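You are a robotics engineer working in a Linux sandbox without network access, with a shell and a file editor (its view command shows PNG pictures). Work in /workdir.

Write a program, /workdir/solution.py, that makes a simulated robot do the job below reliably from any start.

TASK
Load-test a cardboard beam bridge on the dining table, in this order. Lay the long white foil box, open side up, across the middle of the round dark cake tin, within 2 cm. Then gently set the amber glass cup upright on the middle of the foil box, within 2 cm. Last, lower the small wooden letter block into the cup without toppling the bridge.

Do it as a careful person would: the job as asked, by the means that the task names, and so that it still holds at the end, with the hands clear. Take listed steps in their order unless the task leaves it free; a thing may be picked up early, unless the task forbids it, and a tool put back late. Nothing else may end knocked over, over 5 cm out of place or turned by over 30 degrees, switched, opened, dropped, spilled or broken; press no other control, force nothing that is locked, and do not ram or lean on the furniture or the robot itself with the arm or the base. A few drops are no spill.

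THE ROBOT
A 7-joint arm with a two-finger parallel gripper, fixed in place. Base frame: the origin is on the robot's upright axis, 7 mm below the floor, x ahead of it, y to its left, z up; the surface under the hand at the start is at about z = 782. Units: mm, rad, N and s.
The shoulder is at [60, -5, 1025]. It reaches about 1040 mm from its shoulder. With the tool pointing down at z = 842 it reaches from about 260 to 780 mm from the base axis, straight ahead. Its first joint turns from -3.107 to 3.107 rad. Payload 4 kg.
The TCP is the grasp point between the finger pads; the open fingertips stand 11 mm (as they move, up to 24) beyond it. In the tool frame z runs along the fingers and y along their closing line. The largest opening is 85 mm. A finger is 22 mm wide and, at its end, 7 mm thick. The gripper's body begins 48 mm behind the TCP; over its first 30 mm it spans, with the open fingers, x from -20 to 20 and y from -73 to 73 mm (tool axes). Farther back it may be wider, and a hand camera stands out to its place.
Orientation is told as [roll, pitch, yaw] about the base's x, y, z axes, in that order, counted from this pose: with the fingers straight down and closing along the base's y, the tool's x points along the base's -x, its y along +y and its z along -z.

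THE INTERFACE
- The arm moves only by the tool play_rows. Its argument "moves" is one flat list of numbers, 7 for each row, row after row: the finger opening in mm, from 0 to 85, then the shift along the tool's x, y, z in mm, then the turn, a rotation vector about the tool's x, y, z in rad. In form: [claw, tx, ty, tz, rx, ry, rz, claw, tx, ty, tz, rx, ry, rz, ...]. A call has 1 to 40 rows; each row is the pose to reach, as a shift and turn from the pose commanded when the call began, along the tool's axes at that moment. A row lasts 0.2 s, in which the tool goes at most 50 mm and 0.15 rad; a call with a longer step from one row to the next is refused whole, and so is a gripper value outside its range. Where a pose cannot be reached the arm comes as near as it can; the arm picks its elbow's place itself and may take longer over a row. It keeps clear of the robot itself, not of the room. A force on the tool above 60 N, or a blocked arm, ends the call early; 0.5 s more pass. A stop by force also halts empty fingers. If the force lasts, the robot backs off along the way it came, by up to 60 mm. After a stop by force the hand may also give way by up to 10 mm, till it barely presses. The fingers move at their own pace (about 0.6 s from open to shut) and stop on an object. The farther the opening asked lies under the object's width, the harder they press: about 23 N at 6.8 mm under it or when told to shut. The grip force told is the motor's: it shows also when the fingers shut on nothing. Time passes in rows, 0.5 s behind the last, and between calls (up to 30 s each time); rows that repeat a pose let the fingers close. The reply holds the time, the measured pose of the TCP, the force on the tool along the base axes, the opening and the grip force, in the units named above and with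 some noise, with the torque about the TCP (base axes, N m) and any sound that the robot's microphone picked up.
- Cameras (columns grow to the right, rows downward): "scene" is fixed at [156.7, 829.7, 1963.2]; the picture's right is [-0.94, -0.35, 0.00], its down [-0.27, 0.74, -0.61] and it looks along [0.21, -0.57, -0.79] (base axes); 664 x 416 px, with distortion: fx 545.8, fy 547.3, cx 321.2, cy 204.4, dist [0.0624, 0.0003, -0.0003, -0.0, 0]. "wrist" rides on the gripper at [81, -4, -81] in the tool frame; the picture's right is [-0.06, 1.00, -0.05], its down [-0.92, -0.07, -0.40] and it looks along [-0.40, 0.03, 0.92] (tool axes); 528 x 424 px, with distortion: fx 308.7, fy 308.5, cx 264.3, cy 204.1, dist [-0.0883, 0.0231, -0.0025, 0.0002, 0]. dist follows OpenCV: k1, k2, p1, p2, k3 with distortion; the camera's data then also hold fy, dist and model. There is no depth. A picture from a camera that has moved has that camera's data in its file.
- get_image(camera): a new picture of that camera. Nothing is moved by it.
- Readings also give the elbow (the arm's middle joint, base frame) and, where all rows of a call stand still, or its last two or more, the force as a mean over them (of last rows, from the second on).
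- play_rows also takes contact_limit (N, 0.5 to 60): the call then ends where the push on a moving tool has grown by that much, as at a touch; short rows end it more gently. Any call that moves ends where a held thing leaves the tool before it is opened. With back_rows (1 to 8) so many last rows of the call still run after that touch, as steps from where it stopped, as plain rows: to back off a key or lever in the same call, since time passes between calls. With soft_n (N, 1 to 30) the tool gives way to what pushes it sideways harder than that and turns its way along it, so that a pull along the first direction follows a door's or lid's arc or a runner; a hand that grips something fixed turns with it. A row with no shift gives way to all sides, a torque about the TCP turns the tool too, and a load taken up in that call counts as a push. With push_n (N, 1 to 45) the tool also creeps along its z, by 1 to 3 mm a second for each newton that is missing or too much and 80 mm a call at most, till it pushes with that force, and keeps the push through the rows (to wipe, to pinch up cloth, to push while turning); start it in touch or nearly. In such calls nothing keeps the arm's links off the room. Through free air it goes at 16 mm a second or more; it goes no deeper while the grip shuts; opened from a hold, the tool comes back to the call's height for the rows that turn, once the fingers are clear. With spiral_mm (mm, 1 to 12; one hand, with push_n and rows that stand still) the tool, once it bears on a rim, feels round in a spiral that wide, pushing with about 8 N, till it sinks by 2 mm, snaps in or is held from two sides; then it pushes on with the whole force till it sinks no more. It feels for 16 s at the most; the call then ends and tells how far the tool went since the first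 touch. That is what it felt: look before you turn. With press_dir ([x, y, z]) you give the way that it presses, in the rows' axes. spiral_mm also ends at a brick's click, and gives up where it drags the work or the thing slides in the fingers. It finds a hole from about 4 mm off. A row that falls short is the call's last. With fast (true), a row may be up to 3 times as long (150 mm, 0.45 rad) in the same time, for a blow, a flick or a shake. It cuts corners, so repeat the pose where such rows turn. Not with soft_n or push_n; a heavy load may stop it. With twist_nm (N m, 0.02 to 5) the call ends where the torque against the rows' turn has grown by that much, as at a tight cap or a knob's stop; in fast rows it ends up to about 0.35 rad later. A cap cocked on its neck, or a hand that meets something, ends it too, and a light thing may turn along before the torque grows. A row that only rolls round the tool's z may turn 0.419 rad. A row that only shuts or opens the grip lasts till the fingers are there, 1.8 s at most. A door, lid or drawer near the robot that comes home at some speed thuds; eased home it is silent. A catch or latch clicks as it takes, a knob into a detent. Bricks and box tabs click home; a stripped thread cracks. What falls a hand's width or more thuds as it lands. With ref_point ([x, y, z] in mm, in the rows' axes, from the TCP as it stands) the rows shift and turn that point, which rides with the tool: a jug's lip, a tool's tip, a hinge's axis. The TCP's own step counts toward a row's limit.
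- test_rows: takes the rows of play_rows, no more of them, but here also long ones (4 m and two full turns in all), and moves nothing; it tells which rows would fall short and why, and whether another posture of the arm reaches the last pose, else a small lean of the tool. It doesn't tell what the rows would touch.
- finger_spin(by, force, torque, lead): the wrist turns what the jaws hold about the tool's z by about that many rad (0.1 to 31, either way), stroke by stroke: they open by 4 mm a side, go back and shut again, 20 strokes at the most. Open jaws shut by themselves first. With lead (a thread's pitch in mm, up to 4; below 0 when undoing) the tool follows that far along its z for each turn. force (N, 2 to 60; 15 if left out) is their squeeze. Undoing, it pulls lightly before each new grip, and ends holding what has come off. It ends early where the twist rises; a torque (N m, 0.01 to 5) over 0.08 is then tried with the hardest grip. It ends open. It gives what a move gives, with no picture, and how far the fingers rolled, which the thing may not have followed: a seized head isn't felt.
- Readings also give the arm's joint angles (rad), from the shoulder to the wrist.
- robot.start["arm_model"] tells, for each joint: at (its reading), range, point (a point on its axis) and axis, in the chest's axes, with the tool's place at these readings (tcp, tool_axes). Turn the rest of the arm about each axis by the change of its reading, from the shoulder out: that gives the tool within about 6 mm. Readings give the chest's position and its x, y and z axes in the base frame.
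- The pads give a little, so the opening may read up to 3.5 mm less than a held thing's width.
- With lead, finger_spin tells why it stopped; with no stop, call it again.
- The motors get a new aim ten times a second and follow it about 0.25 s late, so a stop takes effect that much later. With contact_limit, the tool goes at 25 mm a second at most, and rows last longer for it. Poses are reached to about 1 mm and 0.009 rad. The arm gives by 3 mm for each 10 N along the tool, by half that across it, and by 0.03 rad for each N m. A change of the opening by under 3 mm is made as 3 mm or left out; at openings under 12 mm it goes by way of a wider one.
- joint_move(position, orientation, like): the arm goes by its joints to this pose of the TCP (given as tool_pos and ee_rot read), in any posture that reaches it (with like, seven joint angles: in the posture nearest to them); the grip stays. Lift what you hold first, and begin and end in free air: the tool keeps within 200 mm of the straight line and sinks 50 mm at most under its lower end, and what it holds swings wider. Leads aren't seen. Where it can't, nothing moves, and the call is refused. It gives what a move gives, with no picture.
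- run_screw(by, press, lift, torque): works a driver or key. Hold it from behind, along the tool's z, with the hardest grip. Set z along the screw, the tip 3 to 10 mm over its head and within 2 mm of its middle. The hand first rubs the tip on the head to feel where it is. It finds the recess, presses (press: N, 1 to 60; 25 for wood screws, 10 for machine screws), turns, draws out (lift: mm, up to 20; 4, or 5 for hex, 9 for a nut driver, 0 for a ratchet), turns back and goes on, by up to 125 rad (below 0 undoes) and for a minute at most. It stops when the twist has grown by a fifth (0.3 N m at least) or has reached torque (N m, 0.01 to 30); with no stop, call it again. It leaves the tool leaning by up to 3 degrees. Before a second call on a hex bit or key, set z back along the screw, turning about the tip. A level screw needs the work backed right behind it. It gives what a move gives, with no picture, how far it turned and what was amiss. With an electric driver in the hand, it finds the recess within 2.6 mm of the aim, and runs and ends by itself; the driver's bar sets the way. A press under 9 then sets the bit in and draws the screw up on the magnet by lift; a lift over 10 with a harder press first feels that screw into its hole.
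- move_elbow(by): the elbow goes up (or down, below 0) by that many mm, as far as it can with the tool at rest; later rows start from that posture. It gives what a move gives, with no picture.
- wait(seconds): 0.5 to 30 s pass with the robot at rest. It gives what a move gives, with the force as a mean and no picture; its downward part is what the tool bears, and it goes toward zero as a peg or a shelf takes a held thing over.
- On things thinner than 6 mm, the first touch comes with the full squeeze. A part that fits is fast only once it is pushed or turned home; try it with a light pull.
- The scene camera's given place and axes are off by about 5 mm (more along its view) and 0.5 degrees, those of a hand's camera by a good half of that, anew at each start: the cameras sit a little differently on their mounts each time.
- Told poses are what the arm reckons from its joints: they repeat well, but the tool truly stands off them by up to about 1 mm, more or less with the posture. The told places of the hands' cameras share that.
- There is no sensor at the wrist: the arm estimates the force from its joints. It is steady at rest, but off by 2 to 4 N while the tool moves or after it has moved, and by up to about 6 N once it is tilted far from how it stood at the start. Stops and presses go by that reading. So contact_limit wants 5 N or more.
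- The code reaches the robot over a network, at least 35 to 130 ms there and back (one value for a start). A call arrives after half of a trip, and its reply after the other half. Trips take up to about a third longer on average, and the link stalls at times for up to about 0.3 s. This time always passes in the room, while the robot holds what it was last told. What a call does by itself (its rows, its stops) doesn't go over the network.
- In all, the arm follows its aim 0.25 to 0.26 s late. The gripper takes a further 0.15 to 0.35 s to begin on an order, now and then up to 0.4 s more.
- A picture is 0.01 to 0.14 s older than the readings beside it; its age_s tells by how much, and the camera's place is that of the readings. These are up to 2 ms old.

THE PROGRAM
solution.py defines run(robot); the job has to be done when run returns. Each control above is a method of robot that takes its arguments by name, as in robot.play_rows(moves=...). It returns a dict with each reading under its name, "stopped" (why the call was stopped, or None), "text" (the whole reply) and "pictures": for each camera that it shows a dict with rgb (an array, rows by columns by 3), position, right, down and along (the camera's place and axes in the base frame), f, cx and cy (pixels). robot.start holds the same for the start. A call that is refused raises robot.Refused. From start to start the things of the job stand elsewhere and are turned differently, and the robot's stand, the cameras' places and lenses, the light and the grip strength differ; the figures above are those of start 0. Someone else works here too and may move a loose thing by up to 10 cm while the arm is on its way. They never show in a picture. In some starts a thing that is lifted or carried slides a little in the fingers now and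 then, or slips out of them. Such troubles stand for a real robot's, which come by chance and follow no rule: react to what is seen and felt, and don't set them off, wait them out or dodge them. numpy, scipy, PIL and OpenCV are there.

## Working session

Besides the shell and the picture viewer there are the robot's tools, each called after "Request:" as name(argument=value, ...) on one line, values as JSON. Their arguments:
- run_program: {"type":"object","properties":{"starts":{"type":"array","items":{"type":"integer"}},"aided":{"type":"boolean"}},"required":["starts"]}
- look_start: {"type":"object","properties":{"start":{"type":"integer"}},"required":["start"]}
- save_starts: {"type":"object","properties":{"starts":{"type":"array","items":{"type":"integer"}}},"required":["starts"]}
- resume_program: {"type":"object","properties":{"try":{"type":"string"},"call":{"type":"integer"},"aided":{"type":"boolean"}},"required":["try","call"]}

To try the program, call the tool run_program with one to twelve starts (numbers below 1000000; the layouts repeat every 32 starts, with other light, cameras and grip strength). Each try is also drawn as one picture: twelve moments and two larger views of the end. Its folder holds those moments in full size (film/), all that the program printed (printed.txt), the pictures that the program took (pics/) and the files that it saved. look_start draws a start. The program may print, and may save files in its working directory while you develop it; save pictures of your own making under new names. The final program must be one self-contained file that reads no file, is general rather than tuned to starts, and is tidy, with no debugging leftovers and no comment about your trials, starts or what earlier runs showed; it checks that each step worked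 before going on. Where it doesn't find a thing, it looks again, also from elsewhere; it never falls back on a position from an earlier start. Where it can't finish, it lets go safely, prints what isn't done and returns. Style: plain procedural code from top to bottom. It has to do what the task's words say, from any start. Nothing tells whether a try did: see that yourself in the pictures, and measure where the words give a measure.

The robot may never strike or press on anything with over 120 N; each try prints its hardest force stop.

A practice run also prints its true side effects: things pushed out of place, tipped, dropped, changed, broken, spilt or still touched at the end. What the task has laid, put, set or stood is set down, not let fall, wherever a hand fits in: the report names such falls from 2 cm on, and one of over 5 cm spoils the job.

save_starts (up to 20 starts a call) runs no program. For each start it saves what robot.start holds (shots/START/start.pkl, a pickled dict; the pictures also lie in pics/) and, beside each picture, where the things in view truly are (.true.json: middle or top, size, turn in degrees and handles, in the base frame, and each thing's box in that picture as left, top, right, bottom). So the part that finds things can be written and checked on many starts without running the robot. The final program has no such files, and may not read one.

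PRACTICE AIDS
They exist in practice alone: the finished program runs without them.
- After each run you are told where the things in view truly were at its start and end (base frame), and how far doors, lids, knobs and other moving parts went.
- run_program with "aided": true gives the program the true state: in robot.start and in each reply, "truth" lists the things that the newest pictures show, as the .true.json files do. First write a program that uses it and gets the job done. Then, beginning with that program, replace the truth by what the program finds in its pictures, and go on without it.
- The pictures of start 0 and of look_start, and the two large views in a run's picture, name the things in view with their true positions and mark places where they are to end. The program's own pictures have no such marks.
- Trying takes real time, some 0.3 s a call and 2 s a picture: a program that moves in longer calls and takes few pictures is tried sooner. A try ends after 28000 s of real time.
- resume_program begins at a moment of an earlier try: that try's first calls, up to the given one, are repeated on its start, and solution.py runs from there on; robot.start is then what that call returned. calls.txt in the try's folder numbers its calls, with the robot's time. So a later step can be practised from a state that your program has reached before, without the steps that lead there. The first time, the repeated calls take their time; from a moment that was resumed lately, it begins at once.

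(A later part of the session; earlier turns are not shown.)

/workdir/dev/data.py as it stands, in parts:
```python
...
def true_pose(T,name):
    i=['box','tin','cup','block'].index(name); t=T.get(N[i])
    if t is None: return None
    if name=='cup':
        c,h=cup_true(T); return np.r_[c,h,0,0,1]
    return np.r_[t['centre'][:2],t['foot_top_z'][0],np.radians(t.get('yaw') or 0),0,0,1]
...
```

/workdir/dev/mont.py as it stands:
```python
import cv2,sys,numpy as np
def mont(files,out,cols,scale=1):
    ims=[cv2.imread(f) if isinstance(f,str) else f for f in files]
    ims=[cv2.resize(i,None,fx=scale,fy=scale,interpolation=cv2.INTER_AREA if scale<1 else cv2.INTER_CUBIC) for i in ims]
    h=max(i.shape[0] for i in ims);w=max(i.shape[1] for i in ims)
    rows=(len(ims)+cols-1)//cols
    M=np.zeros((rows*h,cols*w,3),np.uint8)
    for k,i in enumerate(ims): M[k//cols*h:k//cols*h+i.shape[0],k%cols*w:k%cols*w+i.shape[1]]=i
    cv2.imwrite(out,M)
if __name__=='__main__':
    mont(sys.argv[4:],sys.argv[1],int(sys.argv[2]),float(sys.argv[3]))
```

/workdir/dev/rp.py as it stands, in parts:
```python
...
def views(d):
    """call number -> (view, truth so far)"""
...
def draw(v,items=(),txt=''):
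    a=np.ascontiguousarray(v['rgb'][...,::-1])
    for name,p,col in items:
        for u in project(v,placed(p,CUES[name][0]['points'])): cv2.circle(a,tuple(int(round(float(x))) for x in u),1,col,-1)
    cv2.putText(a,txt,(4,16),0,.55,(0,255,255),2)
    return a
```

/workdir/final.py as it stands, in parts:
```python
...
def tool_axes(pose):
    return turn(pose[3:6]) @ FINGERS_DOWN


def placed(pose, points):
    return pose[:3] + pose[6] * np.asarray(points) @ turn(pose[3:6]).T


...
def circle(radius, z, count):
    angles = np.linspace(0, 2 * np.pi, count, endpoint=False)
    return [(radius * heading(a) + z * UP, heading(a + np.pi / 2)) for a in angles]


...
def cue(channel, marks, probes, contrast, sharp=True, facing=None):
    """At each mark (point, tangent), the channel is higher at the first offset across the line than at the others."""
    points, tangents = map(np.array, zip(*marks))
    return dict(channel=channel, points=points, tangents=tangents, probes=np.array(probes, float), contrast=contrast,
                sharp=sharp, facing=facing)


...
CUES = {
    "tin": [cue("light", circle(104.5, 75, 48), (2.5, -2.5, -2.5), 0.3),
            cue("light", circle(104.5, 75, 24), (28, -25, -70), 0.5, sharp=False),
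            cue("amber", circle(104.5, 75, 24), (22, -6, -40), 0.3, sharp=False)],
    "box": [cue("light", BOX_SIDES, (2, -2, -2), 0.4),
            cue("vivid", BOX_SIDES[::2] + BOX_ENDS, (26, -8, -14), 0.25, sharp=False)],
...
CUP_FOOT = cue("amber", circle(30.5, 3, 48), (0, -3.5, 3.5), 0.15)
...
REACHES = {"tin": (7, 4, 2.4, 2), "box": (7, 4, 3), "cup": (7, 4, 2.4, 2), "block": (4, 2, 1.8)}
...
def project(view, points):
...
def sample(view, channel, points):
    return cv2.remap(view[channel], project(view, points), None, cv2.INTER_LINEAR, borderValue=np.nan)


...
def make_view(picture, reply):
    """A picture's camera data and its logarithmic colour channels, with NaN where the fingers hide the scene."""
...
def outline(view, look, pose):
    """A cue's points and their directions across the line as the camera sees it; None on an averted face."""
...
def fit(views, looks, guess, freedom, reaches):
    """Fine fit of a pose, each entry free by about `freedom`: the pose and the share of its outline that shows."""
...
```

```bash
cd /workdir && wc -l final.py && cat final.py | sed -n 1,420p
```

```text
696 final.py
"""Load-test a beam bridge: foil box across the cake tin, glass cup on the box, letter block into the cup.

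Units are mm, rad and N, in the base frame. An attitude is [yaw, tilt about x, tilt about y]. The hand's pose is
position + attitude; a thing's pose is the middle of its foot + attitude + size factor.
Things are found by matching their outlines with the wrist camera's pictures.
"""
import cv2
import numpy as np
from scipy.ndimage import gaussian_filter1d
from scipy.optimize import least_squares
from scipy.spatial.transform import Rotation

UP = np.array([0.0, 0.0, 1.0])
FINGERS_DOWN = np.diag([-1.0, 1.0, -1.0])
FINGER_TINT = np.array([1.0, 1.06, 1.11])
SHOULDER = np.array([60.0, 0.0, 1025.0])
WRIST_LENGTH, WRIST_REACH = 309.5, 720.0
HOME = np.array([420.0, 0.0, 1200.0, -1.5 * np.pi, 0.0, 0.0])
HOME_POSTURE = [0.0, 0.2, 0.0, 1.2, 0.0, 1.7, -1.57]
LOOKOUTS = [np.array([x, y, 1180.0, np.radians(yaw), 0.0, 0.0])
            for x, y, yaw in [(500, -100, -270), (500, 50, -270), (500, 200, -270),
                              (450, 300, -315), (450, 0, -345), (450, -200, -345)]]

STEPS = ["box", "cup", "block"]
RESTS_ON = {"box": "tin", "cup": "box", "block": "cup"}
HEIGHT = {"tin": 75.0, "box": 48.0, "cup": 81.0, "block": 35.0}
CUP_RADIUS, CUP_FLOOR = 59.3, 5.0
CUP_MIDDLE = 11.0  # from the bowl's axis toward the handle
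TOLERANCE = 20.0  # how far a thing may end off its seat
RELAY_FROM = 9.0  # a thing that has just been laid farther off than this is laid again
ROUNDS = 12

# Per thing: camera distance for a close look, height of the last look before the grasp,
# and the fingers' gap on the way in, on the thing and on the way out.
DISTANCE = {"tin": 420, "box": 360, "cup": 240, "block": 230}
HOVER = {"box": 80, "cup": 50, "block": 50}
OPENINGS = {"box": (85, 48, 70), "cup": (36, 6, 30), "block": (60, 35, 40)}

hand = {}
scene = {}


class Setback(Exception):
    """A step went wrong in a way that a fresh look and another attempt can mend."""


# ---------------------------------------------------------------- geometry

def heading(angle):
    return np.array([np.cos(angle), np.sin(angle), 0.0])


def azimuth(point):
    return np.arctan2(point[1] - SHOULDER[1], point[0] - SHOULDER[0])


def nearest(angle, reference, period=2 * np.pi):
    return angle + period * round((reference - angle) / period)


def lean(angle, toward):
    return angle * np.array([0.0, -np.sin(toward), np.cos(toward)])


def turn(attitude):
    yaw, tilt_x, tilt_y = attitude
    return (Rotation.from_rotvec([tilt_x, tilt_y, 0]) * Rotation.from_rotvec([0, 0, yaw])).as_matrix()


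def tool_axes(pose):
    return turn(pose[3:6]) @ FINGERS_DOWN


def placed(pose, points):
    return pose[:3] + pose[6] * np.asarray(points) @ turn(pose[3:6]).T


def at_height(pose, z):
    return np.r_[pose[:2], z, pose[3:]]


def drawn_back(pose, distance):
    return np.r_[pose[:3] - distance * tool_axes(pose)[:, 2], pose[3:]]


def top(name):
    return placed(scene[name], HEIGHT[name] * UP)


def attitude_of(axes, yaw_near):
    swing = np.cross(UP, axes[:, 2])
    tilt = swing / np.sinc(np.arctan2(np.linalg.norm(swing), axes[2, 2]) / np.pi)
    level = Rotation.from_rotvec(-tilt).as_matrix() @ axes
    return np.r_[nearest(np.arctan2(level[1, 0], level[0, 0]), yaw_near), tilt[:2]]


def measured_pose(reply):
    """The hand's pose in a reply; the yaw is unwrapped so that it follows the last joint."""
    yaw_near = azimuth(reply["tool_pos"]) + reply["joint angles"][6] - np.pi
    return np.r_[reply["tool_pos"], attitude_of(Rotation.from_euler("xyz", reply["ee_rot"]).as_matrix(), yaw_near)]


# ---------------------------------------------------------------- what the things look like

def circle(radius, z, count):
    angles = np.linspace(0, 2 * np.pi, count, endpoint=False)
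    return [(radius * heading(a) + z * UP, heading(a + np.pi / 2)) for a in angles]


def lines(corners, count):
    corners = np.array(corners, float)
    return [(a + (b - a) * (k + 0.5) / count, b - a) for a, b in zip(corners, corners[1:]) for k in range(count)]


def cue(channel, marks, probes, contrast, sharp=True, facing=None):
    """At each mark (point, tangent), the channel is higher at the first offset across the line than at the others."""
    points, tangents = map(np.array, zip(*marks))
    return dict(channel=channel, points=points, tangents=tangents, probes=np.array(probes, float), contrast=contrast,
                sharp=sharp, facing=facing)


def letter_frame(normal, across):
    corners = [HEIGHT["block"] / 2 * (UP + normal) + 14.2 * (a * across + b * np.cross(normal, across))
               for a, b in [(1, -1), (1, 1), (-1, 1), (-1, -1), (1, -1)]]
    return cue("red", lines(corners, 4), (0, -2.3, 2.3), 0.15, facing=normal)


BOX_SIDES = lines([(-145, -16, 47), (145, -16, 47)], 16) + lines([(145, 16, 47), (-145, 16, 47)], 16)
BOX_ENDS = lines([(149, -12, 47), (149, 12, 47)], 2) + lines([(-149, 12, 47), (-149, -12, 47)], 2)
CUES = {
    "tin": [cue("light", circle(104.5, 75, 48), (2.5, -2.5, -2.5), 0.3),
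            cue("light", circle(104.5, 75, 24), (28, -25, -70), 0.5, sharp=False),
            cue("amber", circle(104.5, 75, 24), (22, -6, -40), 0.3, sharp=False)],
    "box": [cue("light", BOX_SIDES, (2, -2, -2), 0.4),
            cue("vivid", BOX_SIDES[::2] + BOX_ENDS, (26, -8, -14), 0.25, sharp=False)],
    "cup": [cue("amber", circle(CUP_RADIUS, HEIGHT["cup"], 72), (0, -3.5, 3.5), 0.15)],
    "block": [letter_frame(UP, heading(0)), cue("red", circle(4.5, 35, 12), (0, 24, -33), 0.2, sharp=False)]
             + [letter_frame(heading(k * np.pi / 2), UP) for k in range(4)],
}
HANDLE = cue("amber", lines([(r, 0, z) for r, z in [(65, 66), (79, 66), (88, 61), (93, 50), (92, 39), (86, 29),
                                                    (77, 22), (65, 20)]], 2), (0, -7, 7), 0.35)
CUP_FOOT = cue("amber", circle(30.5, 3, 48), (0, -3.5, 3.5), 0.15)
OPEN_FINGERS = cue("unmasked", lines([(11, -42.5, 22), (11, -42.5, -10), (-11, -42.5, -10), (-11, -49, -10)], 6)
                   + lines([(-11, 49, -10), (-11, 42.5, -10), (11, 42.5, -10), (11, 42.5, 22)], 6),
                   (0.8, -0.8, -0.8), 0.4)
# Per thing: the yaws that the coarse search tries, how far the fine fit may change each entry of the pose,
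# and how far it looks for the outline in each of its passes.
YAWS = {"tin": [0.0], "box": np.radians(np.arange(0, 180, 1.5)),
        "cup": [0.0], "block": np.radians(np.arange(0, 90, 10))}
FREEDOM = {"tin": [20, 20, 6, 0, 0, 0, 0.01], "box": [20, 20, 0, 0.2, 0, 0, 0],
           "cup": [20, 20, 6, 0, 0, 0, 0.015], "block": [20, 20, 6, 0.2, 0, 0, 0.015]}
REACHES = {"tin": (7, 4, 2.4, 2), "box": (7, 4, 3), "cup": (7, 4, 2.4, 2), "block": (4, 2, 1.8)}
# Per thing: least score of the coarse search, and least share of the outline that the fine fit has to confirm.
LEAST_SCORE = {"tin": 1.0, "box": 1.2, "cup": 0.2, "block": 0.9}
LEAST_SHARE = {"tin": 0.45, "box": 0.55, "cup": 0.6, "block": 0.6}


# ---------------------------------------------------------------- seeing

def project(view, points):
    seen = (points - view["eye"]) @ view["axes"].T
    depth = np.maximum(seen[..., 2], 1.0)
    x, y = np.clip(seen[..., 0] / depth, -1.5, 1.5), np.clip(seen[..., 1] / depth, -1.5, 1.5)
    k1, k2, p1, p2, k3 = view["dist"]
    r2 = np.minimum(x * x + y * y, 2.0)
    radial = 1 + r2 * (k1 + r2 * (k2 + r2 * k3))
    column = view["f"] * (x * radial + 2 * p1 * x * y + p2 * (r2 + 2 * x * x)) + view["cx"]
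    row = view["fy"] * (y * radial + 2 * p2 * x * y + p1 * (r2 + 2 * y * y)) + view["cy"]
    return np.stack([column, row], -1).astype(np.float32)


def sample(view, channel, points):
    return cv2.remap(view[channel], project(view, points), None, cv2.INTER_LINEAR, borderValue=np.nan)


def balanced(rgb, fingers):
    """The picture, smoothed and rid of its colour cast; the dark parts of the fingers serve as the grey card."""
    rgb = cv2.GaussianBlur(rgb.astype(np.float32), (0, 0), 0.7)
    shade = rgb[fingers].sum(1)
    gains = FINGER_TINT / (rgb[fingers][shade <= np.median(shade)].mean(0) + 1)
    return rgb * np.float32(gains / gains.mean())


def make_view(picture, reply):
    """A picture's camera data and its logarithmic colour channels, with NaN where the fingers hide the scene."""
    pose = measured_pose(reply)
    view = dict(picture, hand=pose, eye=picture["position"] + tool_axes(pose) @ hand["mount_error"],
                axes=np.array([picture["right"], picture["down"], picture["along"]]))
    gap = reply["finger_gap"]
    tip = np.interp(gap, [0, 35, 50, 70, 85], [24, 22.5, 20.3, 15.8, 11])
    pad = [(12, -1, 1), (12, 12, 1), (12, -1, -40), (12, 16, -40)]
    linkage = [(20, 2, -40), (20, 20, -34), (15, 38, -38), (20, 2, -70), (15, 55, -70)]
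    hidden = np.zeros(picture["rgb"].shape[:2], np.float32)
    for part in (pad, linkage):
        for side in (-1, 1):
            corners = np.array([(face * x, side * (gap / 2 + y), tip + z) for x, y, z in part for face in (-1, 1)])
            hull = cv2.convexHull(project(view, pose[:3] + corners @ tool_axes(pose).T))
            cv2.fillConvexPoly(hidden, hull.astype(np.int32), np.nan)
    red, green, blue = cv2.split(np.log(balanced(picture["rgb"], np.isnan(hidden)) + 20))
    view["unmasked"] = (red + green + blue) / 3
    view["light"] = view["unmasked"] + hidden
    view["amber"] = 0.6 * red + 0.4 * green - blue + hidden
    view["red"] = np.maximum(red - 1.6 * green + 0.6 * blue, -0.2) + hidden
    view["vivid"] = np.maximum(red - blue, green - red) + hidden
    return view


def outline(view, look, pose):
    """A cue's points and their directions across the line as the camera sees it; None on an averted face."""
    points, axes = placed(pose, look["points"]), turn(pose[3:6])
    rays = points - view["eye"]
    if look["facing"] is not None and -rays[0] @ axes @ look["facing"] < 0.4 * np.linalg.norm(rays[0]):
        return None
    across = np.cross(rays, look["tangents"] @ axes.T)
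    return points, across / np.linalg.norm(across, axis=1, keepdims=True)


def response(view, look, points, across, shifts):
    """How well the picture bears out a cue, for each of its points (rows) shifted across the line (columns)."""
    high, low, other = (sample(view, look["channel"], points[:, None] + (shifts + probe)[:, None] * across[:, None])
                        / look["contrast"] for probe in look["probes"])
    return np.minimum(high - (low + other) / 2, 2 * (high - np.maximum(low, other)) + 0.3)


def level_grid(middle, span, pitch):
    steps = pitch * np.arange(-int(span / pitch), int(span / pitch) + 1)
    return middle + np.stack(np.broadcast_arrays(steps[:, None], steps[None, :], 0), -1)


def handle_yaw(view, cup):
    yaws = np.radians(np.arange(0, 360, 2))
    scores = [np.clip(np.nan_to_num(response(view, HANDLE, *outline(view, HANDLE, np.r_[cup[:3], yaw, cup[4:]]),
                                             np.zeros(1))), 0, 1.5).mean() for yaw in yaws]
    return yaws[gaussian_filter1d(scores, 1.5, mode="wrap").argmax()]


def sweep(view, name, guess, span):
    """Coarse search on the level of the guess: the best score and its pose."""
    looks, pitch = CUES[name], 1.5 if name == "block" else 2.5
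    middle = guess[:3] + HEIGHT[name] * UP
    margin = int((np.abs(looks[0]["points"]).max() + 50) / pitch)
    grid = level_grid(middle, span + margin * pitch, pitch)
    size = len(grid) - 2 * margin
    maps = {channel: sample(view, channel, grid) for channel in {look["channel"] for look in looks}}
    results = []
    for yaw in YAWS[name]:
        pose = np.r_[guess[:3], yaw, 0, 0, 1]
        score = np.zeros((size, size), np.float32)
        for look in looks:
            seen = outline(view, look, pose)
            if seen is None:
                continue
            rays = seen[0][:, None] + look["probes"][:, None] * seen[1][:, None] - view["eye"]
            spots = view["eye"] + rays * (middle[2] - view["eye"][2]) / rays[..., 2:] - middle
            for cells in np.clip(np.round(spots[..., :2] / pitch).astype(int) + margin, 0, 2 * margin):
                high, low, other = (maps[look["channel"]][i:i + size, j:j + size] for i, j in cells)
                score += np.minimum(np.fmax(high - np.maximum(low, other), 0) / look["contrast"], 1) / len(spots)
        i, j = np.unravel_index(score.argmax(), score.shape)
        results.append((score[i, j], np.r_[grid[i + margin, j + margin, :2], pose[2:]]))
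    score, pose = max(results, key=lambda result: result[0])
    if name == "cup":
        pose[3] = handle_yaw(view, pose)
    if name == "tin":
        pose[3] = azimuth(pose)  # the bridge is to point away from the robot
    return score, pose


def fit(views, looks, guess, freedom, reaches):
    """Fine fit of a pose, each entry free by about `freedom`: the pose and the share of its outline that shows."""
    def misfit(change):
        shifts = np.sum((placed(guess + change[:7] * freedom, model) - edges) * directions, 1) + levers @ change[7:]
        return np.r_[weights * shifts / 0.6, change]

    pose, change = guess, np.zeros(10)
    for reach in reaches:
        shifts = np.arange(-reach, reach + 0.1, 0.2)
        marks, shares = [], []
        for view in views:
            shares.append(0.0)
            for look in looks:
                seen = outline(view, look, pose) if look["sharp"] else None
                if seen is None:
                    continue
                points, across = seen
                # The last three unknowns let the camera sit turned a little on its mount.
                lever = 0.004 * np.cross(points - view["hand"][:3], across) @ tool_axes(view["hand"])
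                turned = lever @ change[7:]
                profile = response(view, look, points + turned[:, None] * across, across, shifts)
                visible = np.isfinite(profile).all(1)
                profile = gaussian_filter1d(np.nan_to_num(profile), 3, mode="nearest")
                peak = shifts[profile.argmax(1)]
                weight = np.clip(profile.max(1), 0, 1) * visible * (np.abs(peak) < reach - 0.1)
                marks.append((look["points"], points + (turned + peak)[:, None] * across, across, lever, weight))
                confirmed = np.sum((weight > 0.4) & (np.abs(peak) < 0.65 * reach))
                shares[-1] = max(shares[-1], confirmed / max(visible.sum(), 0.3 * len(points)))
        if not marks:
            return guess, 0.0
        model, edges, directions, levers, weights = map(np.concatenate, zip(*marks))
        change = least_squares(misfit, change, loss="soft_l1").x
        pose = guess + change[:7] * freedom
    return pose, min(shares)


def refit(views, name, guess):
    """The thing's exact pose, or None if it doesn't show at about the guess."""
    pose, share = fit(views, CUES[name], guess, FREEDOM[name], REACHES[name])
    return pose if share >= LEAST_SHARE[name] else None


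def unmoved(view, name, leeway):
    """Whether a thing's outline still shows within the leeway of where it was."""
    pose, share = fit([view], CUES[name], scene[name], [20, 20, 6, FREEDOM[name][3], 0, 0, 0], REACHES[name])
    points, across = outline(view, CUES[name][0], scene[name])
    shifts = np.sum((placed(pose, CUES[name][0]["points"]) - points) * across, 1)
    in_sight = 0.6 if hand["holds"] == "cup" else 1.0
    return share >= in_sight * LEAST_SHARE[name] and np.percentile(np.abs(shifts), 70) < leeway


def centred_box(view, box):
    """The box's pose, slid along its length to where its white side walls and both ends of its dark inside show."""
    grid = np.stack(np.broadcast_arrays(np.arange(-240, 241), np.arange(-22, 23)[:, None], 47.0), -1)
    light = sample(view, "light", placed(box, grid))
    walls = np.nan_to_num(np.clip([light[:9].max(0) - light[12], light[-9:].max(0) - light[-13]], 0, 0.5))
    walled = np.correlate(walls.mean(0), np.clip((148 - np.abs(np.arange(-170, 171))) / 8, -1, 1))
    rise = np.nan_to_num(np.median(light[12:-12, 4:] - light[12:-12, :-4], 0))
    slides = np.arange(-70, 71)
    middles = len(rise) // 2 + slides
    ends = gaussian_filter1d(np.clip([-rise[middles - 150], rise[middles + 150]], 0, 0.5), 1.5)
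    slide = slides[np.argmax(walled / 100 + np.sqrt(ends.prod(0)))]
    return np.r_[placed(box, [slide, 0, 0]), box[3:]]


def spot(view, name, guess, span, strictness=1.0):
    """Search a view around the guess and note the thing's pose in the scene; tells whether it was found."""
    score, pose = sweep(view, name, guess, span)
    pose = refit([view], name, pose) if score >= strictness * LEAST_SCORE[name] else None
    if pose is None:
        return False
    scene[name] = centred_box(view, pose) if name == "box" else pose
    return True


def cup_in_hand(view):
    """The held cup's pose: it may have slid down in the pinch and swung about it."""
    cup, grasp = scene["cup"], hand["grasp"]
    pinch = (grasp[:3] - cup[:3]) @ turn(cup[3:6]) / cup[6]
    looks = [dict(look, points=look["points"] - pinch) for look in CUES["cup"] + [CUP_FOOT]]
    guess = np.r_[view["hand"][:3], cup[3] + view["hand"][3] - grasp[3], 0, 0, cup[6]]
    pose, share = fit([view], looks, guess, [0.3, 0.3, 8, 0.03, 0.1, 0.1, 0], (14, 10, 7, 4, 2.4, 2))
    if share < 0.35:
        raise Setback("the cup hangs askew in the fingers")
    return np.r_[placed(pose, -pinch), pose[3:]]


def mount_error(views):
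    """How far the camera sits off its told place, in tool axes, going by where the open fingers show."""
    view = dict(views[0], unmasked=np.mean([view["unmasked"] for view in views], 0))
    pose, _ = fit([view], [OPEN_FINGERS], np.r_[view["hand"], 1], [4, 4, 4, 0, 0, 0, 0], (8, 4, 2, 1.6))
    return (view["hand"][:3] - pose[:3]) @ tool_axes(view["hand"])


def table_height(views):
    """The level on which neighbouring views agree best."""
    levels, agreement = np.arange(660.0, 900.0, 2.0), []
    for z in levels:
        grid = level_grid(np.array([620.0, 100.0, z]), 300, 4)
        slopes = [np.tanh(np.diff(sample(view, "amber", grid), axis=1) / 0.03) for view in views]
        agreement.append(sum(np.nansum(a * b) for a, b in zip(slopes, slopes[1:])))
    return levels[np.argmax(agreement)]


# ---------------------------------------------------------------- moving

def within_reach(pose):
    return np.linalg.norm(drawn_back(pose, WRIST_LENGTH)[:3] - SHOULDER) <= WRIST_REACH


def reachable(pose):
    """The pose with the hand leaning toward the robot as far as the arm's length demands."""
    leaning = (np.r_[pose[:3], pose[3:] - lean(angle, azimuth(pose))] for angle in np.arange(0, 0.9, 0.01))
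    return next(filter(within_reach, leaning), pose)


def take_reading(reply):
    hand.update(reply=reply, pose=measured_pose(reply))


def gripping(name):
    reply = hand["reply"]
    return reply["gripper_force"] > 4 and abs(reply["finger_gap"] - OPENINGS[name][1]) < 4.8


def check_hold(robot):
    """Raise a setback if the held thing has slipped, after feeling whether it is still between the fingers."""
    name = hand["holds"]
    if name and ("left the tool" in (hand["reply"]["stopped"] or "") or not gripping(name)):
        take_reading(robot.wait(seconds=0.5))
        if hand["reply"]["gripper_force"] < 2 or hand["reply"]["finger_gap"] < 1:
            hand["holds"] = None
        raise Setback(f"the {name} slipped {'in' if hand['holds'] else 'out of'} the fingers")


def move(robot, goals, step=40.0, touch=None):
    """Go through the goals on straight lines, `step` mm a row. Tells whether a push of `touch` N ended the move."""
    path = [hand["pose"]]
    for goal in goals:
        start, span = path[-1], reachable(goal) - path[-1]
        count = int(max(np.linalg.norm(span[:3]) / step, np.linalg.norm(span[3:]) / 0.12)) + 1
        path += [start + span * (k + 1) / count for k in range(count)]
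    for first in range(1, len(path), 40):
        axes, rows = tool_axes(hand["pose"]), []
        for pose in path[first:first + 40]:
            rows += [hand["grip"], *(pose[:3] - hand["pose"][:3]) @ axes,
                     *Rotation.from_matrix(axes.T @ tool_axes(pose)).as_rotvec()]
        limit = {"contact_limit": touch} if touch else {}
        take_reading(robot.play_rows(moves=[float(value) for value in rows], **limit))
        check_hold(robot)
        stop = hand["reply"]["stopped"]
        if stop and touch:
            return True
```

```bash
cd /workdir && sed -n 420,900p final.py; cat dev/probe.py; cat dev/build.sh
```

```text
            return True
        if stop:
            raise Setback(stop) if "left the tool" in stop else RuntimeError(stop)
        if np.linalg.norm((hand["pose"] - pose)[:3]) > 10:
            raise Setback("the arm fell short of its goal")
    return False


def travel(robot, goal):
    """Take the empty hand to the goal, passing over the height of the loaded bridge."""
    cruise = max(hand["pose"][2], goal[2], scene["table"] + 250)
    if hand["pose"][2] < cruise - 10:
        move(robot, [at_height(hand["pose"], cruise)])
    hand["grip"] = 85
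    move(robot, [at_height(goal, cruise), goal])


def set_grip(robot, opening):
    hand["grip"] = opening
    take_reading(robot.play_rows(moves=[opening, 0, 0, 0, 0, 0, 0]))


def squeeze_gently(robot, width):
    """Shut on cardboard from close by, a little further each time, until it is firmly held."""
    for squeeze in range(4, 9):
        set_grip(robot, width + 5)
        set_grip(robot, width - squeeze)
        if hand["reply"]["gripper_force"] >= 11:
            return


def take_picture(robot):
    return robot.get_image(camera="wrist")["pictures"]["wrist"]


def take_view(robot):
    return make_view(take_picture(robot), hand["reply"])


# ---------------------------------------------------------------- finding things

def working_yaw(name, pose):
    """Of the hand's yaws that suit a thing, the one that suits the last joint's range."""
    across, around, period = {"tin": (0, -245, 180), "box": (0, -245, 180), "cup": (90, -300, 180),
                              "block": (0, -280, 90)}[name]
    relative = nearest(np.degrees(pose[3] - azimuth(pose)) + across, around, period)
    return azimuth(pose) + np.radians(max(relative, -352))


def viewpoint(name, pose):
    """The hand's pose from which the camera has the thing in the open part of its picture."""
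    for angle in np.arange(0, 0.9, 0.02):
        attitude = np.r_[working_yaw(name, pose), 0, 0] - lean(angle, azimuth(pose))
        sight = turn(attitude) @ FINGERS_DOWN @ (hand["camera"] + DISTANCE[name] * hand["gaze"])
        goal = np.r_[placed(pose, HEIGHT[name] * UP) - sight, attitude]
        if within_reach(goal):
            break
    return goal


def seat(name):
    """The upright pose in which a thing belongs on the one below it."""
    below = scene[RESTS_ON[name]]
    foot = placed(below, CUP_FLOOR * UP) if name == "block" else top(RESTS_ON[name])
    return np.r_[foot, below[3], 0, 0, 1]


def off_seat(name):
    """How far a thing's middle lies from its seat; infinite if it is on another level."""
    offset = placed(scene[name], [CUP_MIDDLE * (name == "cup"), 0, 0]) - seat(name)[:3]
    return np.linalg.norm(offset[:2]) if abs(offset[2]) < 20 else np.inf


def look_closely(robot, name, pose):
    """Centre the camera on a thing that lies on the table near the pose, or on its seat: the view, or None."""
    for _ in range(4):
        goal = viewpoint(name, pose)
        travel(robot, goal)
        view = take_view(robot)
        scene["views"].append(view)
        if pose[2] > scene["table"] + 40:
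            found = spot(view, name, pose, 60, strictness=0.5)
        else:
            found = spot(view, name, at_height(pose, scene["table"]), 160, strictness=1.0 if name == "box" else 0.5)
        if not found:
            return None
        pose = scene[name]
        change = viewpoint(name, pose) - goal
        if np.linalg.norm(change[:3]) < 35 and abs(change[3]) < 0.3:
            break
    return view


def likeliest(views, name):
    """Where the views suggest that a thing lies on the table, or None."""
    score, pose = max((sweep(view, name, at_height(view["hand"], scene["table"]), 400) for view in views),
                      key=lambda result: result[0])
    return pose if score >= LEAST_SCORE[name] else None


def locate(robot, name):
    """Find a thing where it was last seen, else from one lookout after the other; gives a close view of it."""
    for lookout in [None] + LOOKOUTS:
        if lookout is None:
            pose = scene[name] if name in scene else likeliest(scene["views"], name)
        else:
            travel(robot, lookout)
            pose = likeliest([take_view(robot)], name)
        view = None if pose is None else look_closely(robot, name, pose)
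        if view is not None:
            return view
    raise RuntimeError(f"the {name} is nowhere to be seen")


# ---------------------------------------------------------------- the job

def survey(robot):
    """Take up the working posture, then look over the table and learn its height and the camera's seating."""
    camera, start = robot.start["pictures"]["wrist"], hand["pose"]
    hand["camera"] = (camera["position"] - start[:3]) @ tool_axes(start)
    hand["gaze"] = (camera["along"] - 0.1 * np.array(camera["down"])) @ tool_axes(start)
    move(robot, [at_height(start, HOME[2]), np.r_[HOME[:3], start[3], 0, 0]])
    take_reading(robot.joint_move(position=HOME[:3].tolist(), orientation=[0, 0, nearest(HOME[3], 0)],
                                  like=HOME_POSTURE))
    shots = []
    for lookout in LOOKOUTS[:3]:
        move(robot, [lookout])
        shots.append((take_picture(robot), hand["reply"]))
    hand["mount_error"] = mount_error([make_view(*shot) for shot in shots])
    scene["views"] = [make_view(*shot) for shot in shots]
    scene["table"] = table_height(scene["views"])


def next_step(robot, done):
    """Check the bridge from the bottom up and keep `done` up to date; gives a view of the first thing out of place."""
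    overview = locate(robot, "tin")
    for count, name in enumerate(STEPS):
        leeway = TOLERANCE if name in done else RELAY_FROM
        if not spot(overview, name, seat(name), 60, strictness=0.5) or off_seat(name) > leeway:
            del done[count:]
            view = locate(robot, name)
            if off_seat(name) > leeway:
                if name == "box" and spot(view, "cup", seat("cup"), 60):
                    raise RuntimeError("the box has shifted under the cup")
                return view
        if name not in done:
            done.append(name)
    return None


def grasp_pose(name):
    """The box is held across its middle, the cup by its rim opposite the handle, the block by its top third."""
    pose = scene[name]
    attitude = np.r_[working_yaw(name, pose), 0, 0]
    if name == "cup":
        side = nearest(attitude[0] + np.pi / 2, pose[3] + np.pi, np.pi)
        rim = top(name) + (CUP_RADIUS - 0.5) * pose[6] * heading(side)
        return drawn_back(np.r_[rim, attitude + lean(0.1, side)], -6)
    return np.r_[top(name) + (9.5 if name == "block" else -17) * UP, attitude]


def pick(robot, name, first_view):
    opening, width, _ = OPENINGS[name]
    hand["grip"] = opening
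    move(robot, [drawn_back(grasp_pose(name), HOVER[name])], step=30)
    view = take_view(robot)
    pose = refit([first_view, view], name, scene[name]) if unmoved(view, name, 6) else None
    if pose is None:
        raise Setback(f"the {name} has moved")
    scene[name] = pose
    if move(robot, [grasp_pose(name)], step=5, touch=8):
        raise Setback(f"the fingers met something on the way to the {name}")
    if not unmoved(take_view(robot), name, 5 if name == "box" else 3):
        raise Setback(f"the {name} has moved")
    if name == "box":
        squeeze_gently(robot, width)
    else:
        set_grip(robot, max(width - 7, 0))
    if not gripping(name):
        set_grip(robot, opening)
        raise Setback(f"the fingers didn't close on the {name} properly")
    hand.update(holds=name, grasp=hand["pose"])


def seating_pose(name, thing, holding):
    """The hand's pose that puts a thing on its seat, given one pose of the thing and of the hand holding it."""
    goal = seat(name)
    period = np.pi / 2 if name == "block" else np.pi
    goal[3] = nearest(goal[3], thing[3] + working_yaw(name, goal) - holding[3], period)
    foot = placed(goal, [-CUP_MIDDLE * (name == "cup"), 0, 0])
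    rotation = turn(goal[3:6]) @ turn(thing[3:6]).T
    attitude = attitude_of(rotation @ turn(holding[3:]), holding[3] + goal[3] - thing[3])
    return np.r_[foot + rotation @ (holding[:3] - thing[:3]), attitude]


def lower(robot, goal, beyond):
    """Ease the held thing down to the goal and at most so far beyond; tells whether it touched down."""
    if move(robot, [at_height(goal, goal[2] + 20)], step=5, touch=8):
        return True
    return move(robot, [at_height(goal, goal[2] - beyond)], step=1.1, touch=5)


def release(robot):
    name, hand["holds"] = hand["holds"], None
    set_grip(robot, OPENINGS[name][2])
    move(robot, [drawn_back(hand["pose"], 60)], step=10)


def place(robot, name):
    below, thing, holding = RESTS_ON[name], scene[name], hand["grasp"]
    clearance = 25 + (HEIGHT["cup"] - CUP_FLOOR) * (name == "block")
    for _ in range(3):
        goal = seating_pose(name, thing, holding)
        move(robot, [at_height(hand["pose"], goal[2] + clearance), at_height(goal, goal[2] + clearance)], step=15)
        view = take_view(robot)
        if unmoved(view, below, 6):
            break
        if below != "tin" or not spot(view, below, scene[below], 130, strictness=0.5):
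            raise Setback(f"the {below} has moved")
    else:
        raise Setback(f"the {below} keeps moving")
    if name == "cup":
        goal = seating_pose(name, cup_in_hand(view), hand["pose"])
    # Any deeper into the cup, the gripper's linkage would wedge in the rim.
    touched = lower(robot, goal, 0 if name == "block" else 10)
    if hand["pose"][2] > goal[2] + 19 or not (touched or name == "block"):
        raise Setback(f"the {name} didn't come to rest on its seat")
    scene[name] = seat(name)
    release(robot)


def back_off(robot):
    """Put a held thing back where it was taken from, and draw the hand clear."""
    clear = at_height(hand["pose"], hand["pose"][2] + 60)
    move(robot, [clear], step=15)
    if hand["holds"]:
        grasp = hand["grasp"]
        cruise = max(clear[2], scene["table"] + 275 * (hand["holds"] == "block"))
        move(robot, [at_height(clear, cruise), at_height(grasp, cruise), at_height(grasp, grasp[2] + 90)], step=15)
        lower(robot, grasp, 10)
        release(robot)


def recover(robot):
    for _ in range(3):
        try:
            back_off(robot)
        except (Setback, RuntimeError, robot.Refused) as trouble:
            print(f"While backing off: {trouble}.")
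        if not hand["holds"]:
            return


def run(robot):
    scene.clear()
    hand.update(holds=None, grip=85, mount_error=np.zeros(3))
    take_reading(robot.start)
    done = []
    try:
        survey(robot)
        for _ in range(ROUNDS):
            try:
                view = next_step(robot, done)
                if done == STEPS:
                    break
                pick(robot, STEPS[len(done)], view)
                place(robot, STEPS[len(done)])
            except Setback as setback:
                print(f"Setback: {setback}.")
                recover(robot)
    except (Setback, RuntimeError, robot.Refused) as trouble:
        print(f"Stopping: {trouble}.")
        recover(robot)
    if done != STEPS:
        print("Not done: placing the " + ", the ".join(STEPS[len(done):]) + ".")
    else:
        print("Done. Off the middle: " + ", ".join(f"{name} {off_seat(name):.0f} mm" for name in STEPS) + ".")


# ======== development probe ========
import pickle as _pickle, traceback as _tb
np.set_printoptions(precision=2, suppress=True, linewidth=220)
_LOG = []
_NAMES = dict(box='kitchen foil box', tin='cake tin', cup='ribbed glass cup', block='letter block')
_T = {}
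class _Proxy:
    def __init__(self, robot):
        self._r = robot; self.start = robot.start; self.Refused = robot.Refused
        _LOG.append(('start', {}, robot.start))
    def __getattr__(self, n):
        def call(**k):
            r = getattr(self._r, n)(**k)
            _LOG.append((n, k, r))
            for x in r.get('truth') or []: _T[x['name']] = x
            if 'tool_pos' in r:
                print(f'#{len(_LOG)-1}', n[:4], r['time_s'], r['tool_pos'], r['ee_rot'], 'F', r['ft_force'], 'g', r['finger_gap'], r['gripper_force'], 'j7', r['joint angles'][6], (r['stopped'] or '')[:40], *[l for l in r['text'].split('\n') if l.startswith('heard')])
            else: print(f'#{len(_LOG)-1}', 'picture', *[f"{k}:{_T[v]['centre']} {_T[v].get('yaw')} {_T[v].get('tilt')}" for k, v in _NAMES.items() if v in [x['name'] for x in r.get('truth') or []]])
            return r
        return call
_sweep, _fit, _run, _lower, _pick = sweep, fit, run, lower, pick
def sweep(view, name, guess, span):
    s, p = _sweep(view, name, guess, span); print(f'    sweep {name} span {span} score {s:.2f}', p[:4]); return s, p
def fit(views, looks, guess, freedom, *a):
    p, s = _fit(views, looks, guess, freedom, *a)
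    print('    fit', ([k for k in CUES if CUES[k] is looks] + ['other'])[0], len(views), f'share {s:.2f}', p, 'shift', (p - guess)[:3]); return p, s
def lower(robot, goal, *a):
    n = hand['holds']; t = _lower(robot, goal, *a); print('    LOWER', n, t, (hand['pose'] - goal)[:3]); return t
def pick(robot, name, *a):
    print('    PICK', name); return _pick(robot, name, *a)
def run(robot):
    try: _run(_Proxy(robot))
    except Exception: print('CRASH', _tb.format_exc())
    if 'REPLAY' not in globals():
        _pickle.dump(_LOG, open('log.pkl', 'wb'))
        print('.\n' + ' ' * 2600)
cd /workdir && cat final.py dev/probe.py > solution.py && python -c "import solution"
```

```bash
cd /workdir && cp final.py dev/final_v19.py && cat dev/t20.py; cat dev/shares.py; cat dev/rp.py; cat dev/replay.py; ls runs | tail -20
```

```text
import sys; sys.path[:0]=['/workdir','/workdir/dev']
import numpy as np, cv2, final as F, rp, glob, re
from multiprocessing import Pool
cv2.setNumThreads(1)
def cues(ch,c): return [F.cue(ch, F.circle(104.5, 75, 48), (2.5, -2.5, -2.5), c),F.cue("light", F.circle(104.5, 75, 24), (28, -25, -70), 0.5, sharp=False),F.cue("amber", F.circle(104.5, 75, 24), (22, -6, -40), 0.3, sharp=False)]
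VAR=[('light',0,0.3,(7,4,2.4,2)),('x',0.5,0.3,(11,6,3,2.4,2)),('x',1,0.3,(11,6,3,2.4,2)),('x',1,0.4,(11,6,3,2.4,2))]
def one(d):
    V=rp.views(d); t=open(d+'/printed.txt').read(); out=[]; rng=np.random.default_rng(len(t))
    cs=[int(c) for c in re.findall(r'#(\d+) picture.*\n\s+(?:sweep tin span 160|fit tin)',t)]
    for c in cs[:4]:
        v0,T=V[c]; tin=rp.true_pose(T,'tin'); held=v0['reply']['gripper_force']>3
        for deg in (0,1):
            v=v0
            if deg:
                im=cv2.GaussianBlur(v['rgb'].astype(np.float32),(0,0),0.9)*0.65*np.exp(rng.normal(size=3)*.07)+rng.normal(size=v['rgb'].shape)*5
                v=F.make_view(dict(v,rgb=im.clip(0,255).astype(np.uint8)),v['reply'])
            for i,(ch,w,con,R) in enumerate(VAR):
                v['x']=v['light']+w*v['vivid']; F.CUES['tin']=cues(ch,con)
                g=tin+[2,-2,3,0,0,0,0]
                s,p=(1,g) if held else F.sweep(v,'tin',g,160)
                q,sh=F.fit([v],F.CUES['tin'],p,F.FREEDOM['tin'],R)
                a=rng.uniform(0,6.3); _,bad=F.fit([v],F.CUES['tin'],g+np.r_[40*F.heading(a),0,0,0,0],F.FREEDOM['tin'],R)
                out.append((i,deg,held,s,sh,np.hypot(*(q-tin)[:2]),bad,q[2]+75*q[6]-tin[2]-75))
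    return out
ds={d.split('start')[1]:d for d in sorted(glob.glob('/workdir/runs/008_*')+glob.glob('/workdir/runs/01[059]_*'))}
with Pool(2) as P: E=np.array(sum(P.map(one,list(ds.values())),[]))
for i in range(len(VAR)):
    for deg in (0,1):
        s=f"{VAR[i][:3]} deg{deg}"
        for held in (0,1):
            e=E[(E[:,0]==i)&(E[:,1]==deg)&(E[:,2]==held)]
            s+=f" | sc {e[:,3].min():.2f} sh {np.sort(e[:,4])[:2]} {np.median(e[:,4]):.2f} err {e[:,5].mean():.1f} {e[:,5].max():.1f} bad {e[:,6].max():.2f} z {e[:,7].mean():.1f}±{e[:,7].std():.1f}"
        print(s)
import sys,glob,re,numpy as np,collections
S=collections.defaultdict(list)
for d in sorted(sum([glob.glob('/workdir/runs/'+a+'_*') for a in sys.argv[1:]],[])):
    gap=85;prev='';nl=0
    for l in open(d+'/printed.txt'):
        m=re.search(r'\] g ([\d.]+) ([\d.]+)',l)
        if m: gap,f=float(m[1]),float(m[2])
        if 'LOWER' in l: nl=['box','cup','block'].index(l.split()[1])+1
        m=re.match(r'\s+fit (\w+) (\d) share ([\d.]+).*shift \[(.*)\]',l)
        if m:
            st='spot%d'%nl if 'sweep' in prev else 'held'+('cup' if gap<12 else 'block' if gap<38 else 'box') if f>3 else 'pick'+m[2]
            S[m[1],st].append((float(m[3]),d[14:].replace('_start',':'),np.hypot(*map(float,m[4].split()[:2]))))
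        prev=l
for k in sorted(S): v=sorted(S[k]); print(k,len(v),'med',v[len(v)//2][0],'low',[x[:2] for x in v[:3]],'maxshift %.1f'%max(x[2] for x in v))
import sys,pickle,glob; sys.path[:0]=['/workdir/dev','/workdir']
import numpy as np,cv2, final as F
from final import *
from data import true_pose,N
from mont import mont
np.set_printoptions(precision=2,suppress=True,linewidth=200)
def views(d):
    """call number -> (view, truth so far)"""
    L=pickle.load(open(d+'/log.pkl','rb')); shots={}; T={}
    for i,(n,k,r) in enumerate(L):
        T=dict(T)
        for x in r.get('truth') or []: T[x['name']]=x
        if 'tool_pos' in r: last=r
        if n=='get_image' and 'wrist' in r['pictures']: shots[i]=(r['pictures']['wrist'],last,T)
    F.hand['mount_error']=np.zeros(3)
    F.hand['mount_error']=F.mount_error([F.make_view(*s[:2]) for s in list(shots.values())[:3]])
    return {i:(dict(F.make_view(*s[:2]),reply=s[1]),s[2]) for i,s in shots.items()}
def draw(v,items=(),txt=''):
    a=np.ascontiguousarray(v['rgb'][...,::-1])
    for name,p,col in items:
        for u in project(v,placed(p,CUES[name][0]['points'])): cv2.circle(a,tuple(int(round(float(x))) for x in u),1,col,-1)
    cv2.putText(a,txt,(4,16),0,.55,(0,255,255),2)
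    return a
"""Replay logged runs with degraded pictures; report where the program's decisions change."""
import sys; sys.path[:0]=['/workdir','/workdir/dev']
import numpy as np, cv2, pickle, glob, io, contextlib, re
from multiprocessing import Pool
cv2.setNumThreads(1)
SRC=open(sys.argv[1]).read()+open('/workdir/dev/probe.py').read()
class Div(BaseException): pass
def one(a):
    d,seed=a; rng=np.random.default_rng(seed); L=pickle.load(open(d+'/log.pkl','rb'))
    cast=np.exp(rng.normal(size=3)*0.07); gain=rng.choice([0.6,0.8,1,1.25]); blur=rng.choice([0.01,0.7,1.1]); noise=rng.choice([0,4,8])
    class R:
        start=L[0][2]; Refused=KeyError; i=0
        def __getattr__(s,n):
            def call(**k):
                R.i+=1
                if R.i>=len(L) or L[R.i][0]!=n: raise Div
                _,k0,r=L[R.i]
                if n=='play_rows' and np.abs(np.array(k['moves'][-7:-3])-k0['moves'][-7:-3]).max()>25: raise Div
                if n=='get_image':
                    p=r['pictures']['wrist']; im=cv2.GaussianBlur(p['rgb'].astype(np.float32),(0,0),blur)*cast*gain+rng.normal(size=p['rgb'].shape)*noise
                    r=dict(r,pictures=dict(wrist=dict(p,rgb=im.clip(0,255).astype(np.uint8))))
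                return r
            return call
    G={'REPLAY':1}; exec(SRC,G); out=io.StringIO(); ok=True
    with contextlib.redirect_stdout(out):
        try: G['run'](R())
        except Div: ok=False
    t=out.getvalue()
    if ok and R.i==len(L)-1 and 'Done.' in t: return None
    t=t[t.rindex('picture'):]
    return f"{d[14:]} g{gain} b{blur} n{noise} at {R.i}/{len(L)}: "+'; '.join(re.sub(r'\[.*','',l).strip() for l in t.split('\n')[1:] if l and l[0]!='#')[:230]
jobs=[(d,i*7+k) for i,d in enumerate(sorted(glob.glob('/workdir/runs/'+sys.argv[2]+'_*'))) for k in range(int(sys.argv[3])) if 'Done.' in open(d+'/printed.txt').read()]
with Pool(6) as P: res=P.map(one,jobs,1)
print(len(res),'replays'); print('\n'.join(r for r in res if r))
017_start53
018_start13
018_start20
018_start22
018_start23
018_start29
018_start33
018_start34
019_start100
019_start101
019_start102
019_start103
019_start104
019_start105
019_start106
019_start107
019_start108
019_start109
019_start110
019_start14
```

```bash
cd /workdir && python - <<'E'
s=open('final.py').read()
def rep(a,b):
    global s
    assert s.count(a)==1,(a,s.count(a))
    s=s.replace(a,b)
rep('''"tin": [cue("light", circle(104.5, 75, 48), (2.5, -2.5, -2.5), 0.3),''','''"tin": [cue("lively", circle(104.5, 75, 48), (2.5, -2.5, -2.5), 0.3),''')
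rep('''REACHES = {"tin": (7, 4, 2.4, 2),''','''REACHES = {"tin": (11, 6, 3, 2.4, 2),''')
rep('''LEAST_SHARE = {"tin": 0.45,''','''LEAST_SHARE = {"tin": 0.37,''')
rep('''    view["vivid"] = np.maximum(red - blue, green - red) + hidden
''','''    view["vivid"] = np.maximum(red - blue, green - red) + hidden
    view["lively"] = view["light"] + view["vivid"]
''')
rep('''def balanced(rgb, fingers):''','''def blank(image, view, corners):
    """Mark as unknown whatever lies behind a convex body with these corners."""
    cv2.fillConvexPoly(image, cv2.convexHull(project(view, corners)).astype(np.int32), np.nan)


def balanced(rgb, fingers):''')
rep('''            hull = cv2.convexHull(project(view, pose[:3] + corners @ tool_axes(pose).T))
            cv2.fillConvexPoly(hidden, hull.astype(np.int32), np.nan)
''','''            blank(hidden, view, pose[:3] + corners @ tool_axes(pose).T)
''')
open('final.py','w').write(s)
E
cat > dev/t21.py <<'E'
import sys; sys.path[:0]=['/workdir','/workdir/dev']
import numpy as np, cv2, final as F, rp, glob, re
from multiprocessing import Pool
from mont import mont
cv2.setNumThreads(1)
def one(d):
    V=rp.views(d); out=[]; ims=[]; rng=np.random.default_rng(1)
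    for c,(v0,T) in V.items():
        r=v0['reply']
        if not (r['gripper_force']>3 and r['finger_gap']<12): continue
        box=rp.true_pose(T,'box'); cup=rp.true_pose(T,'cup')
        for deg in (0,1):
            v=dict(v0)
            if deg:
                im=cv2.GaussianBlur(v['rgb'].astype(np.float32),(0,0),0.9)*0.65*np.exp(rng.normal(size=3)*.07)+rng.normal(size=v['rgb'].shape)*5
                v=F.make_view(dict(v,rgb=im.clip(0,255).astype(np.uint8)),v['reply'])
            for mask in (0,1):
                v['light']=v['light'].copy()
                if mask: F.blank(v['light'],v,F.placed(cup,np.r_[F.CUES['cup'][0]['points'],F.CUP_FOOT['points']]))
                p,s=F.fit([v],F.CUES['box'],box,[20,20,6,.2,0,0,0],F.REACHES['box'])
                pts,ac=F.outline(v,F.CUES['box'][0],box)
                sh=np.percentile(np.abs(np.sum((F.placed(p,F.CUES['box'][0]['points'])-pts)*ac,1)),70)
                bad=0
                for dy in (-30,-20,-12,12,20,30):
                    g=np.r_[F.placed(box,[0,dy,0]),box[3:]]
                    bad=max(bad,F.fit([v],F.CUES['box'],g,[20,20,6,.2,0,0,0],F.REACHES['box'])[1])
                out.append((deg,mask,s,sh,bad,np.isfinite(F.sample(v,'light',pts[None])).sum()))
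        ims.append(rp.draw(v0,[('box',box,(0,255,0)),('cup',cup,(255,0,0))],d[14:]))
    return out,ims
ds={d.split('start')[1]:d for d in sorted(glob.glob('/workdir/runs/01[0589]_*'))}
with Pool(2) as P: R=P.map(one,list(ds.values()))
E=np.array(sum([r[0] for r in R],[]))
for deg in (0,1):
    for mask in (0,1):
        e=E[(E[:,0]==deg)&(E[:,1]==mask)]
        print(deg,mask,len(e),'share',np.sort(e[:,2])[:4],np.median(e[:,2]),'shift',e[:,3].max(),'bad',np.sort(e[:,4])[-3:],'vis',e[:,5].min())
ims=sum([r[1] for r in R],[])[-6:]
cv2.imwrite('/workdir/dev/o.png',np.vstack([np.hstack(ims[:3]),np.hstack(ims[3:])]))
E
python dev/t21.py
```

```text
multiprocessing.pool.RemoteTraceback: 
"""
Traceback (most recent call last):
  File "/workdir/dev/t21.py", line 7, in one
    V=rp.views(d); out=[]; ims=[]; rng=np.random.default_rng(1)
  File "/workdir/dev/rp.py", line 9, in views
    L=pickle.load(open(d+'/log.pkl','rb')); shots={}; T={}
                  ~~~~^^^^^^^^^^^^^^^^^^^
FileNotFoundError: [Errno 2] No such file or directory: '/workdir/runs/018_start33/log.pkl'
"""

The above exception was the direct cause of the following exception:

Traceback (most recent call last):
  File "/workdir/dev/t21.py", line 31, in <module>
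    with Pool(2) as P: R=P.map(one,list(ds.values()))
                         ~~~~~^^^^^^^^^^^^^^^^^^^^^^^
FileNotFoundError: [Errno 2] No such file or directory: '/workdir/runs/018_start33/log.pkl'
```

View /workdir/dev/o.png

```text
The path /workdir/dev/o.png does not exist. Please provide a valid path.
```

```bash
cd /workdir && sed -i 's/01\[0589\]/01[059]/' dev/t21.py && python dev/t21.py
```

```text
0 0 29 share [0.38 0.42 0.46 0.46] 0.5185185185185185 shift 2.5330477438776913 bad [0.47 0.47 0.5 ] vis 25.0
0 1 29 share [0.69 0.71 0.72 0.75] 0.8181818181818182 shift 4.4452835810202895 bad [0.6  0.62 0.7 ] vis 14.0
1 0 29 share [0.42 0.42 0.43 0.45] 0.5 shift 2.9845274581536883 bad [0.43 0.46 0.5 ] vis 25.0
1 1 29 share [0.69 0.71 0.71 0.74] 0.8235294117647058 shift 4.198522398931699 bad [0.62 0.62 0.8 ] vis 14.0
```

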